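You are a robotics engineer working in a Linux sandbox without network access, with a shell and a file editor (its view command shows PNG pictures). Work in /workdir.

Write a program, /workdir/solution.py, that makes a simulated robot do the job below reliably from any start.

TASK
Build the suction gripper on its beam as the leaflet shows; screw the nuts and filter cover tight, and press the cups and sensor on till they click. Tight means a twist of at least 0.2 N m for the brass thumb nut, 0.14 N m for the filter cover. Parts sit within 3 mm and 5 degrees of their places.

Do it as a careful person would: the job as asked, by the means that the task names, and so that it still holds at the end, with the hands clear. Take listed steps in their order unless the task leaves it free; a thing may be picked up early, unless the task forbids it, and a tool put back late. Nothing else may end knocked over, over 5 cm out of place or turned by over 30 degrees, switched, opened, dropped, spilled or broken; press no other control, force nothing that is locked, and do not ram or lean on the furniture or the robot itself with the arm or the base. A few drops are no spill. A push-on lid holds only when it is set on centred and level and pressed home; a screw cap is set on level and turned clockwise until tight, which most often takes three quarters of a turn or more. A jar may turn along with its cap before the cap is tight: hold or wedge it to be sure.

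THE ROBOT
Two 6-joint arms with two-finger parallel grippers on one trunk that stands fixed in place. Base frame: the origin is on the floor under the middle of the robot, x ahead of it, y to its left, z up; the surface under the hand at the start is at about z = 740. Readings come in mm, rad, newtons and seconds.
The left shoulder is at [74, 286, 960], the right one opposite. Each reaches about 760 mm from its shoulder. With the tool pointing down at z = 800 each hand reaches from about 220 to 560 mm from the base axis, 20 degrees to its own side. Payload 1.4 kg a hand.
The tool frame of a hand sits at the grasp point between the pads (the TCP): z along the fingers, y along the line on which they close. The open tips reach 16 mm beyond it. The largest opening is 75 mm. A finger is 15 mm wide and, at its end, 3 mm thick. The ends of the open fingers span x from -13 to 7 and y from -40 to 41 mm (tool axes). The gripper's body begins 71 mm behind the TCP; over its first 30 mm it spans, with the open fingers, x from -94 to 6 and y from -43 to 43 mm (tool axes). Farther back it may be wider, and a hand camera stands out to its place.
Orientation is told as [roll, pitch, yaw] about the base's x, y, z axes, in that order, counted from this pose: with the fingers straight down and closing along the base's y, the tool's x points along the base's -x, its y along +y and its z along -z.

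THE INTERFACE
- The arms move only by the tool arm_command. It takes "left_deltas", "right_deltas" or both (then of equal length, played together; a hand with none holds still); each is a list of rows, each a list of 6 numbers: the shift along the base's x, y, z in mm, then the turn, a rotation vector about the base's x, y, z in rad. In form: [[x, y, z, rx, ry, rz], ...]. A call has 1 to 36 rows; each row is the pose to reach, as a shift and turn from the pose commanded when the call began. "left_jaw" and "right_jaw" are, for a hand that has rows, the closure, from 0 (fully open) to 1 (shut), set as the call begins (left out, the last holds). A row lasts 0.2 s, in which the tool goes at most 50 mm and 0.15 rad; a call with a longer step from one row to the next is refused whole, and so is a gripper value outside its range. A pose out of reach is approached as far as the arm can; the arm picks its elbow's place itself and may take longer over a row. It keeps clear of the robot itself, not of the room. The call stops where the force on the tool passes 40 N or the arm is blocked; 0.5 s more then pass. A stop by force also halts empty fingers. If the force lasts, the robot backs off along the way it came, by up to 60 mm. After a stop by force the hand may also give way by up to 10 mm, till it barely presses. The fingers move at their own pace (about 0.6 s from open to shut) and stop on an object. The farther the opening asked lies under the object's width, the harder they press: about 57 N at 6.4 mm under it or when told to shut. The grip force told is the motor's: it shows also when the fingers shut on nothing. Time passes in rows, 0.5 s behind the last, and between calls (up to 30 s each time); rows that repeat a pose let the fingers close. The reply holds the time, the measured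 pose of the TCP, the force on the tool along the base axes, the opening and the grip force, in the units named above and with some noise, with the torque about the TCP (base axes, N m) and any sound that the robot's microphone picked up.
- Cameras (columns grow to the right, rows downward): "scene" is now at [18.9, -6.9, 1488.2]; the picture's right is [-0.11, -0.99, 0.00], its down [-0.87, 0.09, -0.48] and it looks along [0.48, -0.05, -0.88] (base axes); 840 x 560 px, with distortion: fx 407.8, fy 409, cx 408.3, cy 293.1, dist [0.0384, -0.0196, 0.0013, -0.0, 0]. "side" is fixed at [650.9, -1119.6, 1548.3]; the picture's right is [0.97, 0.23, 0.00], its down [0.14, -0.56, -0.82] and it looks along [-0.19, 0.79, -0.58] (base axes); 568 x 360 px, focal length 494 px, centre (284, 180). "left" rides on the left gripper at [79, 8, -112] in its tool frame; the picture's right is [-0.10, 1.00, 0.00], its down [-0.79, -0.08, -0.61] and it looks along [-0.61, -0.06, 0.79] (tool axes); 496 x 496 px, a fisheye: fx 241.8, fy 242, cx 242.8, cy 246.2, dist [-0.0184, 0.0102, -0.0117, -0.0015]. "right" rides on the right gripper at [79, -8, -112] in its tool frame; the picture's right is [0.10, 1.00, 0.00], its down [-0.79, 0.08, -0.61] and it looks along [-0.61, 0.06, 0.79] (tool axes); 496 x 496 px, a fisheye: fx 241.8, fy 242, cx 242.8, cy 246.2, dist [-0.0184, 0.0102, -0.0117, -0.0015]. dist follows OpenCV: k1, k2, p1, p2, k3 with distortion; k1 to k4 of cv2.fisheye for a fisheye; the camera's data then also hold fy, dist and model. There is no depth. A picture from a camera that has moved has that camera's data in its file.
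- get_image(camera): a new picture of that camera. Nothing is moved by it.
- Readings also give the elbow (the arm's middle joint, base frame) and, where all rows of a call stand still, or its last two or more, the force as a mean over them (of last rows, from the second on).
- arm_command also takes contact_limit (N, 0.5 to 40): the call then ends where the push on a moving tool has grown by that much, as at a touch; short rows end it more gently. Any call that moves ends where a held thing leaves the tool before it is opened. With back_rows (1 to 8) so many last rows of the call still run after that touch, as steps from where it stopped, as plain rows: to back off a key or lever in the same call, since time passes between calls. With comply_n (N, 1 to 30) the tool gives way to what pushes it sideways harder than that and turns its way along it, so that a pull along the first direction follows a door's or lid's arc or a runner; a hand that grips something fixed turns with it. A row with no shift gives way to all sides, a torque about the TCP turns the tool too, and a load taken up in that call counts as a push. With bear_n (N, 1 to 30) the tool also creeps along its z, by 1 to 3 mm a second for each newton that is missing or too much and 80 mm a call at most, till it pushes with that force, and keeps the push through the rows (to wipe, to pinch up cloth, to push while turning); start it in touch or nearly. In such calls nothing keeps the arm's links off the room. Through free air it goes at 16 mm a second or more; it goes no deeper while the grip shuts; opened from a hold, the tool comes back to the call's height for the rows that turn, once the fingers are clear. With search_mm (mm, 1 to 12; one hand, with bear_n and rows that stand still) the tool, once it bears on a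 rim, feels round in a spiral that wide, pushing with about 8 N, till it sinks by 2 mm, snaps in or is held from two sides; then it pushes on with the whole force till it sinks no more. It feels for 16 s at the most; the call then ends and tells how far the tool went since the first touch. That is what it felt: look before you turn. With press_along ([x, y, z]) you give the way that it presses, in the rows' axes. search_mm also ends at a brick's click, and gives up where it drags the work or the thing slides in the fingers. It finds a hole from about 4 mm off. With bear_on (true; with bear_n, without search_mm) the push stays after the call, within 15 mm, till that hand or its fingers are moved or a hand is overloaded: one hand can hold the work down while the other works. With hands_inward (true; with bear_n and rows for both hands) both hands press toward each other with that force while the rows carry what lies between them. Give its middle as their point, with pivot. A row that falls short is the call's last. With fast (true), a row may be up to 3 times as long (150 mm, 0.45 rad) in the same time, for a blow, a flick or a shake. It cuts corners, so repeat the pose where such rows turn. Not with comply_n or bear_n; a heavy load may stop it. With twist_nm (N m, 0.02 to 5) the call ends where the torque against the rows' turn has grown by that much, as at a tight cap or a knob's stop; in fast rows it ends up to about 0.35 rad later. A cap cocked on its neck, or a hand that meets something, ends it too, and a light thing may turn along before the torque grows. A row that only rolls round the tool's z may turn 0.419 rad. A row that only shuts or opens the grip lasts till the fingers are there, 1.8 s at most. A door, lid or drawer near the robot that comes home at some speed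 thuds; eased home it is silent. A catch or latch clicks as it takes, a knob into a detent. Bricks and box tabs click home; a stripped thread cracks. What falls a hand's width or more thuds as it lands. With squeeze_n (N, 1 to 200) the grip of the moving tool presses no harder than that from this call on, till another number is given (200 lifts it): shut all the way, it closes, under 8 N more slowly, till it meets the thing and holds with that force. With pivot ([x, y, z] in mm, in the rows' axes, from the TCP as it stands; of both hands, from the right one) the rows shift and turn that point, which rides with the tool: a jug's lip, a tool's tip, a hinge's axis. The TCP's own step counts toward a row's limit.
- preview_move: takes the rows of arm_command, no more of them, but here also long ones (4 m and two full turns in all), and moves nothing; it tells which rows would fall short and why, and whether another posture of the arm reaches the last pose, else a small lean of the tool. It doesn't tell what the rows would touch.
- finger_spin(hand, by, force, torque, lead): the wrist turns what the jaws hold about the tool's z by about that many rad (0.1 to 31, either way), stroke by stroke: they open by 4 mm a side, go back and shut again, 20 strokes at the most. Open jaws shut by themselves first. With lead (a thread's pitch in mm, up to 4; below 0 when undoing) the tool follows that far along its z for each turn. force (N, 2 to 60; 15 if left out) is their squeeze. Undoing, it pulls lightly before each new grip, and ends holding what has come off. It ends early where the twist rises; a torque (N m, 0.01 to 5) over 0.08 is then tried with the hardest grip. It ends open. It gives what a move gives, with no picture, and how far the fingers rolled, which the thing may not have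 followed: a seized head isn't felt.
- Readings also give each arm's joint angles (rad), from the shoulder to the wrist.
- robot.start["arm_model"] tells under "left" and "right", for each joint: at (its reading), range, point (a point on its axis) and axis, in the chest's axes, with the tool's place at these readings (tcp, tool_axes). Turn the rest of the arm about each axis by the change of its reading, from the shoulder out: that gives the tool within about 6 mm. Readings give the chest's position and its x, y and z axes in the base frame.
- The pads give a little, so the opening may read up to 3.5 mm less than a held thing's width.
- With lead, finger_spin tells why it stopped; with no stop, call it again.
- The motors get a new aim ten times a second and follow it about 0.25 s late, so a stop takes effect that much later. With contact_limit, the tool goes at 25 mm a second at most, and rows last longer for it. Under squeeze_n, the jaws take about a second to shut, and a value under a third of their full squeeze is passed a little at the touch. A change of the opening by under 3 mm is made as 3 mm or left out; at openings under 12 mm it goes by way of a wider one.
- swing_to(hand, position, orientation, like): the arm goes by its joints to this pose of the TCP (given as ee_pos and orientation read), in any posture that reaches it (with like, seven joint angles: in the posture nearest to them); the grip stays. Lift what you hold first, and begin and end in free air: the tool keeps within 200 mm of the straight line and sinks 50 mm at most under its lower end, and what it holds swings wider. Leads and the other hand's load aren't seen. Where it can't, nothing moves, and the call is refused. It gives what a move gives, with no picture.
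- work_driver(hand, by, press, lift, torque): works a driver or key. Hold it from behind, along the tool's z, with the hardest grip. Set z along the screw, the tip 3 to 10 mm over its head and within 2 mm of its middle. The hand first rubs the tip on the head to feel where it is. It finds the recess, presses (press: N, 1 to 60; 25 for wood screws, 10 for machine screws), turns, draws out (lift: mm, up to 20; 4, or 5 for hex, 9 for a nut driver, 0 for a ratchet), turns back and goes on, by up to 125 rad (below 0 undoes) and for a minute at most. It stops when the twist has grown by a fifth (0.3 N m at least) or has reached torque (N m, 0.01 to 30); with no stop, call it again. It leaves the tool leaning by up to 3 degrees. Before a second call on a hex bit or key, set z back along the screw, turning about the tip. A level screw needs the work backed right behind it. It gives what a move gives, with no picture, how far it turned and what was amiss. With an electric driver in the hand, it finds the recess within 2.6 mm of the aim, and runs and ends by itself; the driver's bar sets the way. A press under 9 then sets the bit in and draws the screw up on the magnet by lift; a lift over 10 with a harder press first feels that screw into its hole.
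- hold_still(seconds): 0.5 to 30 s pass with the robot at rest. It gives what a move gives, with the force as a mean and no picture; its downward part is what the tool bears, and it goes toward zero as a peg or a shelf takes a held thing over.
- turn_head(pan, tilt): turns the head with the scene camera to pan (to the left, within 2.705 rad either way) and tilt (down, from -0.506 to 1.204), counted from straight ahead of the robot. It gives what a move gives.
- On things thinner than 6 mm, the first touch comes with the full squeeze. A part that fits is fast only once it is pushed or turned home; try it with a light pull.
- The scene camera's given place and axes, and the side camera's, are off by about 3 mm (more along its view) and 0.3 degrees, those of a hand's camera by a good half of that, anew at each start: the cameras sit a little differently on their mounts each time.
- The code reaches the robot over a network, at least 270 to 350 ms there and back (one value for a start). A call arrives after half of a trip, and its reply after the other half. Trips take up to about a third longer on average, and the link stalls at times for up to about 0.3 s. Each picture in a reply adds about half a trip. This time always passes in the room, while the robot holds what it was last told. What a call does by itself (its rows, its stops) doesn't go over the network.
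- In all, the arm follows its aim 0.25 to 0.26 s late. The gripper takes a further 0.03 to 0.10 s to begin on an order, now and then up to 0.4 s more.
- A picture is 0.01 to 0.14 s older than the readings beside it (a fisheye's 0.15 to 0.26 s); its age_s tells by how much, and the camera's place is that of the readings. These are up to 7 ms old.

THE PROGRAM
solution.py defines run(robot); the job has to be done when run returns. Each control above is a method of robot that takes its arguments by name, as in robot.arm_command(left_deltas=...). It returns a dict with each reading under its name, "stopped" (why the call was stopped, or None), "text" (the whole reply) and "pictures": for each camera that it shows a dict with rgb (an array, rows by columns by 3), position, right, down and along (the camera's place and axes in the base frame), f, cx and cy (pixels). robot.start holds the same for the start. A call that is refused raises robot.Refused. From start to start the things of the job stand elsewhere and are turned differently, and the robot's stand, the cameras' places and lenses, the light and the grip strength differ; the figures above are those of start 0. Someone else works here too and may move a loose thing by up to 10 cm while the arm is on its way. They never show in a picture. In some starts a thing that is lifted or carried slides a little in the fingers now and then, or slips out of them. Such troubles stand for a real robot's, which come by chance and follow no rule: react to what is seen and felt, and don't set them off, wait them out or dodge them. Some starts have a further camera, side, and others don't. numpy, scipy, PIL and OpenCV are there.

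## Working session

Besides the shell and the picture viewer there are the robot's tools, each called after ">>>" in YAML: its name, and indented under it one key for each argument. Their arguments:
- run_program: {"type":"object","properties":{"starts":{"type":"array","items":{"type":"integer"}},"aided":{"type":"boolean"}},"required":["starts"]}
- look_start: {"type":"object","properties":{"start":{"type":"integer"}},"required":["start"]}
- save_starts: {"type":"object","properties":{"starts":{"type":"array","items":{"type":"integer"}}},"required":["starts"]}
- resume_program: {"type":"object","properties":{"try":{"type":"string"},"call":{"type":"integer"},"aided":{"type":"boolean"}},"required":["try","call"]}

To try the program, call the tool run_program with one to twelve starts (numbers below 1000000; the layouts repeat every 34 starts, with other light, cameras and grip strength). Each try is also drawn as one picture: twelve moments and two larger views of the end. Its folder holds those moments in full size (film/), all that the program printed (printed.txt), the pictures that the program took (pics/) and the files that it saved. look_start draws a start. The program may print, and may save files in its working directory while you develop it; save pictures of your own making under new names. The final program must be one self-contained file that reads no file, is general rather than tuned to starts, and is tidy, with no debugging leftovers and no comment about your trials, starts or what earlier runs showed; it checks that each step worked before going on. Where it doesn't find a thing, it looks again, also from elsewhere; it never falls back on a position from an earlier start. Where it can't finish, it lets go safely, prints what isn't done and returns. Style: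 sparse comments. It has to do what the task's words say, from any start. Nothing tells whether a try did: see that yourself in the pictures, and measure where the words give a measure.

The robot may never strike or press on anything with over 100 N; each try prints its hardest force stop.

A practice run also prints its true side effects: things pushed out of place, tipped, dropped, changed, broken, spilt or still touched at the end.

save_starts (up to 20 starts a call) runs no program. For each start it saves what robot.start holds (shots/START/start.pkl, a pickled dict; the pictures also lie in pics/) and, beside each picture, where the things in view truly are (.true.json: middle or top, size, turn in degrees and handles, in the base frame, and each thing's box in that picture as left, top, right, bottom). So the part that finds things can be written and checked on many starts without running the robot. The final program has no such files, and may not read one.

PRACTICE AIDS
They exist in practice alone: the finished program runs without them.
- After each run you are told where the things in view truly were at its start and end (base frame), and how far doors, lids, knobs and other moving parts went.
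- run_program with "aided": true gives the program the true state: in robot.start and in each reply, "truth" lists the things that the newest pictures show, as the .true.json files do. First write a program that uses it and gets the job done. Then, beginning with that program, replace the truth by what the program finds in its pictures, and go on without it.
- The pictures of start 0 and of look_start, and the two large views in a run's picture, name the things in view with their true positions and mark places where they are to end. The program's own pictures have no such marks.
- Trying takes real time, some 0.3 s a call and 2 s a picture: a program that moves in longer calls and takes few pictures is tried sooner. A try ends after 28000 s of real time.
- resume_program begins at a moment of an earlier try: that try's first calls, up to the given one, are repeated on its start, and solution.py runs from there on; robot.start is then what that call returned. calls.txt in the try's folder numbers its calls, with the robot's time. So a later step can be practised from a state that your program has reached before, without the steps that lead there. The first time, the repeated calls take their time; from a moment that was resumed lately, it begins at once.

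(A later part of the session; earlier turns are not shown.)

View /workdir/tmp/a.png

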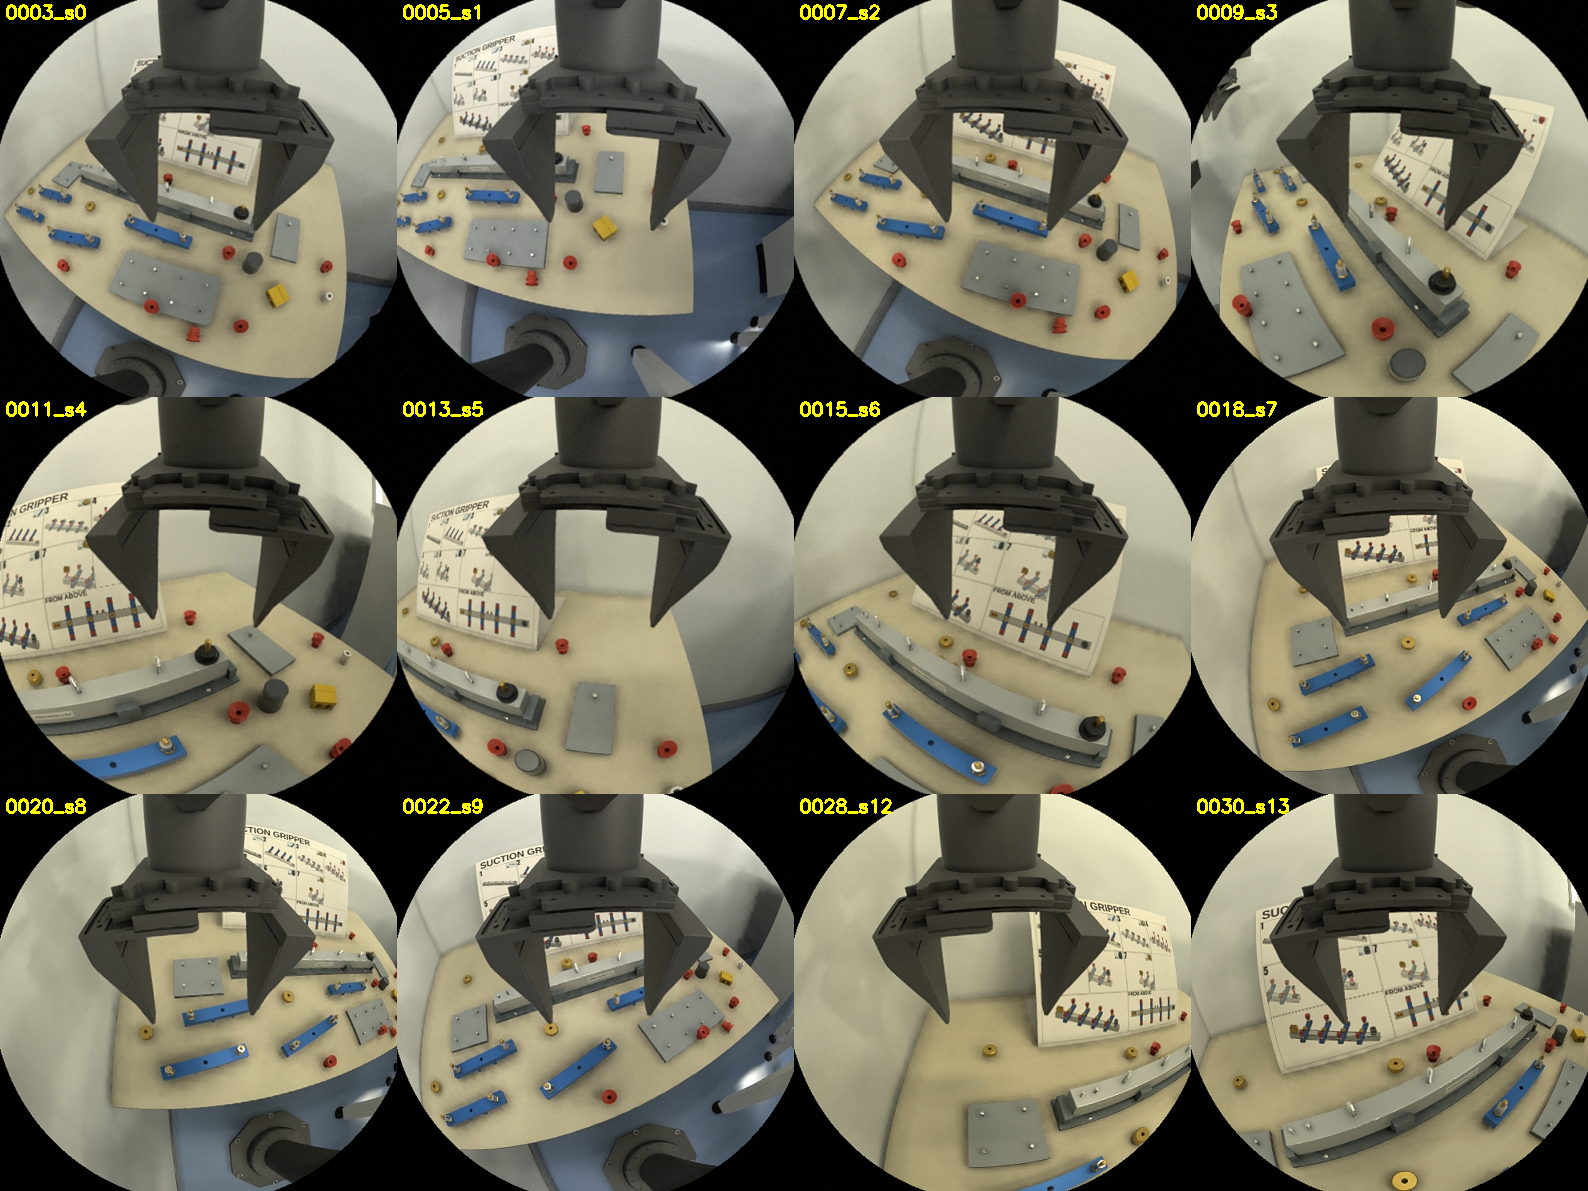

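```bash
cd /workdir && ls && wc -l src/* exp/common.py dev/*.py && cat src/00_geom.py src/10_vision.py
```

```text
build.py
dev
exp
pics
runs
shots
solution.py
src
start0
tmp
   172 src/00_geom.py
   343 src/10_vision.py
    52 src/20_models.py
   326 src/30_arm.py
   183 exp/common.py
    63 dev/ba.py
    20 dev/cam.py
    35 dev/ex.py
    39 dev/hook.py
    53 dev/kin.py
   855 dev/lib.py
    31 dev/loc.py
    43 dev/mock.py
    34 dev/mod.py
    15 dev/plot.py
   946 dev/prog.py
    97 dev/refine.py
    18 dev/rv.py
    18 dev/show.py
    14 dev/sv.py
    13 dev/top.py
   227 dev/vis.py
  3597 total
"""Assembles the suction gripper: cross arms, thumb nuts, cups, filter, cover and sensor.

Lengths are in mm, angles in rad, poses are 4x4 matrices in the base frame.
"""
import os

os.environ.setdefault("OMP_NUM_THREADS", "1")
os.environ.setdefault("OPENBLAS_NUM_THREADS", "1")

import itertools

import cv2
import numpy as np
from scipy.spatial.transform import Rotation

TABLE, TABLE_SEEN = 740.0, 741.0    # where things rest, and where the surface is seen
UP = np.array([0.0, 0.0, 1.0])
norm = np.linalg.norm
rad = np.radians


class Trouble(Exception):
    """A step did not work and may be tried again."""


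# ---------------------------------------------------------------- geometry

def unit(v):
    v = np.asarray(v, float)
    return v / (norm(v, axis=-1, keepdims=True) + 1e-12)


def wrap(angle, period=2 * np.pi):
    return (angle + period / 2) % period - period / 2


def rx(a):
    c, s = np.cos(a), np.sin(a)
    return np.array([[1, 0, 0], [0, c, -s], [0, s, c]])


def ry(a):
    c, s = np.cos(a), np.sin(a)
    return np.array([[c, 0, s], [0, 1, 0], [-s, 0, c]])


def rz(a):
    c, s = np.cos(a), np.sin(a)
    return np.array([[c, -s, 0], [s, c, 0], [0, 0, 1]])


def expm(w):
    return cv2.Rodrigues(np.asarray(w, float))[0]


def logm(R):
    return Rotation.from_matrix(R).as_rotvec()


def pose(R=None, p=(0, 0, 0)):
    T = np.eye(4)
    T[:3, 3] = p
    if R is not None:
        T[:3, :3] = R
    return T


def inv(T):
    return pose(T[:3, :3].T, -T[:3, :3].T @ T[:3, 3])


def apply(T, X):
    return np.asarray(X, float) @ T[:3, :3].T + T[:3, 3]


def shifted(T, d):
    return pose(T[:3, :3], T[:3, 3] + d)


def raised(T, dz):
    return shifted(T, UP * dz)


def twist(x, centre):
    """Shift by x[:3] and turn by x[3:] about the centre."""
    R = expm(x[3:6])
    return pose(R, centre + x[:3] - R @ centre)


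def turned(T, angle, centre):
    return twist(np.r_[0, 0, 0, 0, 0, angle], centre) @ T


def gap(A, B):
    """The shift and turn that take pose A to pose B."""
    return np.r_[B[:3, 3] - A[:3, 3], logm(B[:3, :3] @ A[:3, :3].T)]


def yaw_of(T):
    return np.arctan2(-T[0, 1], T[1, 1])


def tilt_of(T):
    return np.arccos(np.clip(T[2, 2], -1, 1))


# ---------------------------------------------------------------- kinematics

SIDE = {"left": -1.0, "right": 1.0}
DOWN = np.diag([-1.0, 1.0, -1.0])
UPPER, FORE, BEND = 264.0, np.hypot(245, 60), np.arctan2(60, 245)
Q_MIN = np.array([-2.583, -1.536, BEND + 0.06, -1.536, 0.035, -2.059])
Q_MAX = np.array([3.019, 2.059, 3.054, 1.536, 3.107, 2.059])


def shoulder(hand):
    return np.array([60, -300 * SIDE[hand], 960.0])


def tool_pose(p, heading, lean):
    """Fingers closing level, leaning forward from straight down toward the heading."""
    return pose(rz(heading) @ ry(-lean) @ DOWN, p)


def chain(hand, q):
    """Joint axes, a point on each, and the tool's pose."""
    s = SIDE[hand]
    R1 = rz(s * q[0])
    R2 = R1 @ ry(q[1])
    R3 = R2 @ ry(q[2] - np.pi / 2)
    R4 = R3 @ ry(q[3] - np.pi / 2)
    R5 = R4 @ rx(-s * (q[4] - np.pi / 2))
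    R6 = R5 @ rz(-s * q[5])
    points = np.cumsum([shoulder(hand), 20 * R1[:, 0], UPPER * R2[:, 2], R3 @ [245, 0, 60], -74 * R4[:, 2], 0 * UP], 0)
    axes = np.array([s * UP, R1[:, 1], R1[:, 1], R1[:, 1], -s * R4[:, 0], -s * R5[:, 2]])
    return axes, points, pose(R6 @ DOWN, points[5] + R6 @ [-44, 0, -166.3])


def forward(hand, q):
    return chain(hand, q)[2]


def inverse(hand, T):
    """Joint angles for a tool pose; the elbow is straight where the pose is too far."""
    s = SIDE[hand]
    wrist = apply(T, [-44, 0, -166.3]) - shoulder(hand)
    swing = np.arctan2(wrist[1], wrist[0])
    M = rz(-swing) @ T[:3, :3] @ DOWN
    pitch = np.arctan2(M[0, 2], M[2, 2])
    u, v = np.hypot(wrist[0], wrist[1]) - 20 + 74 * np.sin(pitch), wrist[2] + 74 * np.cos(pitch)
    d = np.hypot(u, v)
    q2 = np.arctan2(u, v) - np.arccos(np.clip((UPPER**2 + d * d - FORE**2) / (2 * UPPER * d), -1, 1))
    q3 = np.pi + BEND - np.arccos(np.clip((UPPER**2 + FORE**2 - d * d) / (2 * UPPER * FORE), -1, 1))
    q5 = np.pi / 2 + s * np.arcsin(np.clip(M[1, 2], -1, 1))
    return np.array([s * swing, q2, q3, pitch - q2 - q3 + np.pi, q5, -s * np.arctan2(M[1, 0], M[1, 1])])


def jacobian(hand, q, point=None):
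    axes, points, T = chain(hand, q)
    return np.vstack([np.cross(axes, (T[:3, 3] if point is None else point) - points).T, axes.T])


def gravity(hand, q):
    """Rough torque of the arm's weight on each joint, N m."""
    axes, p, T = chain(hand, q)
    links = [(1, 1.4, (p[1] + p[2]) / 2), (2, 1.0, (p[2] + p[3]) / 2), (3, 0.45, (p[3] + p[4]) / 2),
             (5, 0.9, apply(T, [-35, 0, -100]))]
    torque = np.zeros(6)
    for last, mass, centre in links:
        lever = centre - p[:last + 1]
        torque[:last + 1] += 9.81e-3 * mass * (axes[:last + 1, 1] * lever[:, 0] - axes[:last + 1, 0] * lever[:, 1])
    return torque


# ---------------------------------------------------------------- solids

COLOUR = dict(table=(180, 172, 140), alu=(160, 165, 170), jig=(75, 85, 92), steel=(150, 152, 152),
              black=(35, 35, 37), brass=(150, 120, 50), blue=(45, 90, 155), red=(160, 50, 42),
              yellow=(190, 155, 45), cover=(72, 76, 82), white=(185, 190, 186), plate=(135, 143, 148),
              lens=(70, 32, 28), bore=(85, 68, 25))


class Box:
    def __init__(self, paint, x, y, z):
        self.paint = paint
        self.lo, self.hi = np.sort(np.array([x, y, z], float), 1).T
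        self.centre = (self.lo + self.hi) / 2
        self.radius = norm(self.hi - self.centre)
        points, tangents = [], []
        for a in range(3):
            b, c = (a + 1) % 3, (a + 2) % 3
            n = max(round((self.hi[a] - self.lo[a]) / 2.5), 1)
            for u, v in itertools.product((self.lo[b], self.hi[b]), (self.lo[c], self.hi[c])):
                X = np.zeros((n, 3))
                X[:, a], X[:, b], X[:, c] = self.lo[a] + (np.arange(n) + 0.5) / n * (self.hi[a] - self.lo[a]), u, v
                points.append(X)
                tangents.append(np.tile(np.eye(3)[a], (n, 1)))
        self.outline = np.vstack(points), np.vstack(tangents)

    def edges(self, eye):
        return self.outline

    def hit(self, eye, D):
        D = np.where(abs(D) < 1e-9, 1e-9, D)
        a, b = (self.lo - eye) / D, (self.hi - eye) / D
        near = np.minimum(a, b)
        t, face = near.max(1), near.argmax(1)
        ok = (t < np.maximum(a, b).min(1)) & (t > 0)
        return np.where(ok, t, np.inf), -np.sign(D) * (face[:, None] == np.arange(3))

    def distance(self, X):
        d = np.maximum(self.lo - X, X - self.hi)
        return norm(np.maximum(d, 0), axis=1) + np.minimum(d.max(1), 0)


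class Cone:
    """A truncated cone or cylinder along z."""

    def __init__(self, paint, xy, z0, z1, r0, r1=None):
        self.paint = paint
        self.base, self.h = np.array([*xy, z0], float), z1 - z0
        self.r0, self.r1 = r0, r0 if r1 is None else r1
        self.slope = (self.r1 - r0) / self.h
        self.centre = self.base + UP * self.h / 2
        self.radius = np.hypot(self.h / 2, max(r0, self.r1))

    def edges(self, eye):
        points, tangents = [], []
        for z, r in ((0, self.r0), (self.h, self.r1)):
            a = np.linspace(0, 2 * np.pi, int(max(4 * r, 8)), endpoint=False)
            points.append(np.c_[r * np.cos(a), r * np.sin(a), 0 * a + z])
            tangents.append(np.c_[-np.sin(a), np.cos(a), 0 * a])
        o = eye - self.base
        spread = np.arccos(np.clip((self.r0 + self.slope * o[2]) / (np.hypot(o[0], o[1]) + 1e-9), -1, 1))
        n = int(max(self.h / 1.3, 1))
        z = (np.arange(n) + 0.5) * self.h / n
        r = self.r0 + self.slope * z
        for a in np.arctan2(o[1], o[0]) + np.array([-spread, spread]):
            points.append(np.c_[r * np.cos(a), r * np.sin(a), z])
            tangents.append(np.tile(unit([self.slope * np.cos(a), self.slope * np.sin(a), 1]), (n, 1)))
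        return np.vstack(points) + self.base, np.vstack(tangents)

    def hit(self, eye, D):
        o = eye - self.base
        r = self.r0 + self.slope * o[2]
        a = D[:, 0]**2 + D[:, 1]**2 - (self.slope * D[:, 2])**2
        a = np.where(abs(a) < 1e-9, 1e-9, a)
        b = D[:, 0] * o[0] + D[:, 1] * o[1] - r * self.slope * D[:, 2]
        disc = b * b - a * (o[0]**2 + o[1]**2 - r * r)
        t = (-b - np.sqrt(np.maximum(disc, 0))) / a
        P = o + t[:, None] * D
        t = np.where((disc > 0) & (t > 0) & (P[:, 2] >= 0) & (P[:, 2] <= self.h), t, np.inf)
        N = unit(np.c_[P[:, :2], -self.slope * np.hypot(P[:, 0], P[:, 1])])
        if not 0 <= o[2] <= self.h:
            z, r, sign = (self.h, self.r1, 1) if o[2] > self.h else (0, self.r0, -1)
            s = (z - o[2]) / np.where(abs(D[:, 2]) < 1e-9, 1e-9, D[:, 2])
            cap = (s > 0) & (np.hypot(o[0] + s * D[:, 0], o[1] + s * D[:, 1]) < r)
            t = np.where(cap, s, t)
            N[cap] = sign * UP
        return t, N

    def distance(self, X):
        X = X - self.base
        side = np.hypot(X[:, 0], X[:, 1]) - self.r0 - self.slope * np.clip(X[:, 2], 0, self.h)
        end = np.maximum(-X[:, 2], X[:, 2] - self.h)
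        return np.hypot(np.maximum(side, 0), np.maximum(end, 0)) + np.minimum(np.maximum(side, end), 0)


class Shape:
    def __init__(self, solids):
        self.solids = solids
        self.centre = np.mean([s.centre for s in solids], 0)
        self.radius = max(norm(s.centre - self.centre) + s.radius for s in solids)

    def edges(self, eye):
        points, tangents = zip(*(s.edges(eye) for s in self.solids))
        return np.vstack(points), np.vstack(tangents)

    def distance(self, X):
        return np.min([s.distance(X) for s in self.solids], 0)


class Body:
    """A shape at a pose, squashed along its y by a factor."""

    squash = 1.0

    def __init__(self, shape, T, squash=1.0):
        self.shape, self.T, self.squash = shape, T, squash

    @property
    def p(self):
        return self.T[:3, 3]

    @property
    def frame(self):
        return self.T * [1, self.squash, 1, 1]

    def moved(self, D):
        return Body(self.shape, D @ self.T, self.squash)


def rays_near(solid, eye, D):
    v = solid.centre - eye
    spare = v @ v - solid.radius**2
    return np.flatnonzero(D @ v > np.sqrt(spare) - 1e-6) if spare > 0 else np.arange(len(D))


def cast(bodies, eye, D):
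    """Depth and expected colour along rays, and the index of the body met (-1: table, -2: bare steel)."""
    depth = np.where(D[:, 2] < -1e-3, (TABLE_SEEN - eye[2]) / np.minimum(D[:, 2], -1e-3), 1e5)
    colour = np.tile(np.array(COLOUR["table"], float), (len(D), 1))
    who = np.full(len(D), -1)
    for i, body in enumerate(bodies):
        R = body.T[:3, :3]
        scale = [1, body.squash, 1]
        o, local = (eye - body.p) @ R / scale, D @ R / scale
        stretch = norm(local, axis=1)
        local = local / stretch[:, None]
        near = rays_near(body.shape, o, local)
        local = local[near]
        for solid in body.shape.solids if len(near) else ():
            k = rays_near(solid, o, local)
            if len(k):
                t, N = solid.hit(o, local[k])
                t = t / stretch[near[k]]
                front = t < depth[near[k]]
                k = near[k[front]]
                depth[k], who[k] = t[front], -2 if solid.paint == "steel" else i
                colour[k] = np.outer(0.68 + 0.32 * (N[front] @ R[2]), COLOUR[solid.paint])
    return depth, colour, who


# ---------------------------------------------------------------- pictures

class Lens:
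    def __init__(self, picture):
        self.f = np.array([picture["f"], picture.get("fy", picture["f"])])
        self.c = np.array([picture["cx"], picture["cy"]])
        self.dist = np.r_[picture.get("dist", []), np.zeros(5)][:5]
        self.fisheye = picture.get("model") == "fisheye"
        self.size = np.array(picture["rgb"].shape[1::-1])

    def project(self, X):
        x, y, z, d = X[..., 0], X[..., 1], X[..., 2], self.dist
        if self.fisheye:
            r = np.hypot(x, y) + 1e-9
            t = np.minimum(np.arctan2(r, z), 1.3)
            t2 = t * t
            k = t * (1 + t2 * (d[0] + t2 * (d[1] + t2 * (d[2] + t2 * d[3])))) / r
            u, v = x * k, y * k
        else:
            u, v = x / np.maximum(z, 1e-3), y / np.maximum(z, 1e-3)
            r2 = np.minimum(u * u + v * v, 2.0)
            k = 1 + r2 * (d[0] + r2 * (d[1] + r2 * d[4]))
            u, v = (u * k + 2 * d[2] * u * v + d[3] * (r2 + 2 * u * u),
                    v * k + d[2] * (r2 + 2 * v * v) + 2 * d[3] * u * v)
        return np.stack([u, v], -1) * self.f + self.c

    def rays(self, uv):
        uv = np.asarray(uv, float)
        a = (uv - self.c) / self.f
        for _ in range(5):
            t = norm(a, axis=-1, keepdims=True) + 1e-9
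            D = np.concatenate([a * np.sin(t) / t, np.cos(t)] if self.fisheye else [a, 0 * t + 1], -1)
            a = a + (uv - self.project(D)) / self.f
        return unit(D)

    def across(self, M, points, tangents):
        """Image points of edge samples under the pose M, and their image normals."""
        uv = self.project(apply(M, points))
        return uv, unit(self.project(apply(M, points + 0.1 * tangents)) - uv) @ [[0, 1], [-1, 0]]


def balanced(rgb):
    """The picture scaled so that the table top has its usual colour."""
    image = rgb.astype(np.float32)
    r, g, b = cv2.split(cv2.blur(image, (5, 5)))
    top = (r > 1.08 * b) & (r < 1.9 * b) & (g > 0.8 * r) & (g < 1.08 * r) & (g > 45)
    if top.sum() > 500:
        top &= g >= np.percentile(g[top], 40)
        image *= (np.array(COLOUR["table"]) / np.median(image[top], 0)).astype(np.float32)
    return image


def sample(image, uv):
    uv = uv.astype(np.float32)
    return cv2.remap(image, uv[..., 0], uv[..., 1], cv2.INTER_LINEAR, borderMode=cv2.BORDER_REPLICATE)


def subdued(c):
    return c - 0.55 * c.mean(-1, keepdims=True)


def gauge(a, b):
    """Colour weights under which the step from a to b reads 1; blind to shade beside a strong colour."""
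    sat_a, sat_b = (np.ptp(c, axis=1) / c.max(1) for c in (a, b))
    pale, step = unit(np.where((sat_a > sat_b)[:, None], b, a)), b - a
    hue = step - pale * (step * pale).sum(1, keepdims=True)
    strong = (np.maximum(sat_a, sat_b) > 0.5) & (norm(hue, axis=1) > 8)
    d = unit(np.where(strong[:, None], hue + 0.08 * step, subdued(subdued(step))))
    return d / np.maximum((d * step).sum(1, keepdims=True), 1)


def match(image, uv, normals, gauges, reach):
    """Offset of the likeliest edge along each normal, and its quality."""
    s = np.arange(-reach - 1, reach + 1.05, 0.5)
    line = uv[:, None] + s[None, :, None] * normals[:, None]
    along = (normals @ [[0, -1], [1, 0]])[:, None]
    v = np.einsum("nsc,nc->ns", sum(sample(image, line + k * along) for k in (-1, 0, 1)) / 3, gauges)
    s, slope = s[2:-2], 0.8 * (v[:, 4:] - v[:, :-4] + 2 * (v[:, 3:-1] - v[:, 1:-3]))
    quality = np.minimum(slope, 1.0) - 0.25 * np.clip(slope - 2, 0, 2)
    peak = np.zeros(slope.shape, bool)
    peak[:, 1:-1] = (slope[:, 1:-1] >= slope[:, :-2]) & (slope[:, 1:-1] > slope[:, 2:]) & (quality[:, 1:-1] > 0.15)
    merit = peak * np.sqrt(np.maximum(quality, 0)) * np.exp(-0.5 * (s / (0.7 * reach))**2)
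    i, j = np.arange(len(uv)), np.clip(merit.argmax(1), 1, len(s) - 2)
    left, mid, right = slope[i, j - 1], slope[i, j], slope[i, j + 1]
    offset = s[j] + 0.5 * np.clip(0.5 * (left - right) / np.minimum(left - 2 * mid + right, -1e-6), -0.5, 0.5)
    return offset, np.where(merit[i, j] > 0, np.clip(quality[i, j] * 1.5, 0, 1), 0)


class Fit:
    """Result of an edge fit: the twist x about a centre, as a pose D, and the picture's information on it."""

    def __init__(self, x, centre, info=None, score=0.0, count=0.0):
        self.x, self.D, self.score, self.count = x, twist(x, centre), score, count
        self.info = np.zeros((6, 6)) if info is None else info


class View:
    def __init__(self, picture, camera=None):
        self.lens, self.image = Lens(picture), balanced(picture["rgb"])
        U, _, V = np.linalg.svd(np.c_[picture["right"], picture["down"], picture["along"]])
        self.told = pose(U @ V, picture["position"])
        self.C = self.told if camera is None else camera
        free = np.zeros(self.image.shape[:2], np.uint8)
        free[4:-4, 4:-4] = 1
        if self.lens.fisheye:
            free &= cv2.circle(0 * free, tuple(int(n) for n in self.lens.size // 2), int(self.lens.size[0] / 2), 1, -1)
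        self.free = free

    @property
    def eye(self):
        return self.C[:3, 3]

    def project(self, X):
        return self.lens.project(apply(inv(self.C), X))

    def rays(self, uv):
        return self.lens.rays(uv) @ self.C[:3, :3].T

    def on_level(self, uv, z):
        D = self.rays(uv)
        return self.eye + D * (z - self.eye[2]) / np.minimum(D[..., 2:], -1e-3)

    def shows(self, X):
        ij = np.clip(np.round(self.project(X)).astype(int), 0, self.lens.size - 1)
        return (self.free[ij[..., 1], ij[..., 0]] > 0) & ((X - self.eye) @ self.C[:3, 2] > 0)

    def hide(self, corners, margin=2):
        """Leaves out what lies behind the convex hull of these points."""
        t = np.linspace(0, 1, 5)[:, None, None, None]
        uv = self.project((corners[:, None] * t + corners[None] * (1 - t)).reshape(-1, 3))
        hull = cv2.convexHull(np.round(np.clip(uv, -5000, 5000)).astype(np.int32))
        cv2.fillConvexPoly(self.free, hull, 0)
        cv2.polylines(self.free, [hull], True, 0, 2 * margin)

    def outline(self, body, scene):
        """Visible edge samples of a body: points, tangents, colour gauges and weights."""
        P, G = body.shape.edges(apply(inv(body.T), self.eye) / [1, body.squash, 1])
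        P, G = apply(body.frame, P), G @ body.frame[:3, :3].T
        seen = self.shows(P)
        P, G = P[seen], G[seen]
        P[:, 2] = np.maximum(P[:, 2], TABLE_SEEN)
        uv, far = self.project(P), norm(P - self.eye, axis=1)
        along = (self.project(P + 0.1 * G) - uv) * 10
        n, span = unit(along) @ [[0, 1], [-1, 0]], norm(along, axis=1)
        D = np.vstack([unit(P - self.eye)] + [self.rays(uv + k * n) for k in (-0.3, 0.3, -2.2, 2.2)])
        depth, colour, who = cast(scene, self.eye, D)
        depth, colour, shiny = depth.reshape(5, -1), colour.reshape(5, -1, 3), who.reshape(5, -1) == -2
        g = gauge(colour[1], colour[2])
        clutter = np.maximum(abs(((colour[3] - colour[1]) * g).sum(1)), abs(((colour[4] - colour[2]) * g).sum(1)))
        ok = ((depth[0] > far - 0.3) & (norm(subdued(colour[2] - colour[1]), axis=1) > 14) & (clutter < 0.7)
              & ~shiny[1] & ~shiny[2] & (span * far / self.lens.f[0] > 0.25))
        return P[ok], G[ok], g[ok], np.minimum(span[ok] * 1.2, 1.0)

    def fit(self, bodies, others, spread, reaches=(4, 3, 2, 2), centre=None, start=None):
        """Moves the bodies as one till their edges lie on the picture's; spread is the prior on that twist."""
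        centre = bodies[0].p if centre is None else centre
        spread = np.asarray(spread, float)
        prior = np.diag(spread**-2.0) if spread.ndim == 1 else np.linalg.inv(spread)
        x = np.zeros(6) if start is None else np.array(start, float)
        W, drawn = inv(self.C), None
        for reach in reaches:
            D = twist(x, centre)
            if drawn is None or abs(self.lens.project(apply(W @ D, P)) - drawn).max() > 2.5:
                now = [b.moved(D) for b in bodies]
                P, G, gauges, weight = map(np.concatenate, zip(*(self.outline(b, now + others) for b in now)))
                if len(P) < 8:
                    return Fit(x, centre)
                drawn = self.project(P)
                P, G = apply(inv(D), P), G @ D[:3, :3]
            uv, n = self.lens.across(W @ D, P, G)
            offset, quality = match(self.image, uv, n, gauges, reach)
            steps = np.diag([1e-2] * 3 + [1e-4] * 3)
            J = np.stack([((self.lens.project(apply(W @ twist(x + e, centre), P)) - uv) * n).sum(1) / e.sum()
                          for e in steps], 1)
            scale, dx = max(0.3 * reach, 0.5), np.zeros(6)
            for _ in range(4):
                w = quality * weight / (1 + ((offset - J @ dx) / scale)**2)**2 / (1.6 * max(1, scale))**2
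                info = (J.T * w) @ J
                dx = np.linalg.solve(info + prior, (J.T * w) @ offset - prior @ x)
            x = x + dx
        agree = quality * np.exp(-0.5 * ((offset - J @ dx) / 0.7)**2)
        return Fit(x, centre, info, float(weight @ agree / weight.sum()), float(weight.sum()))
```

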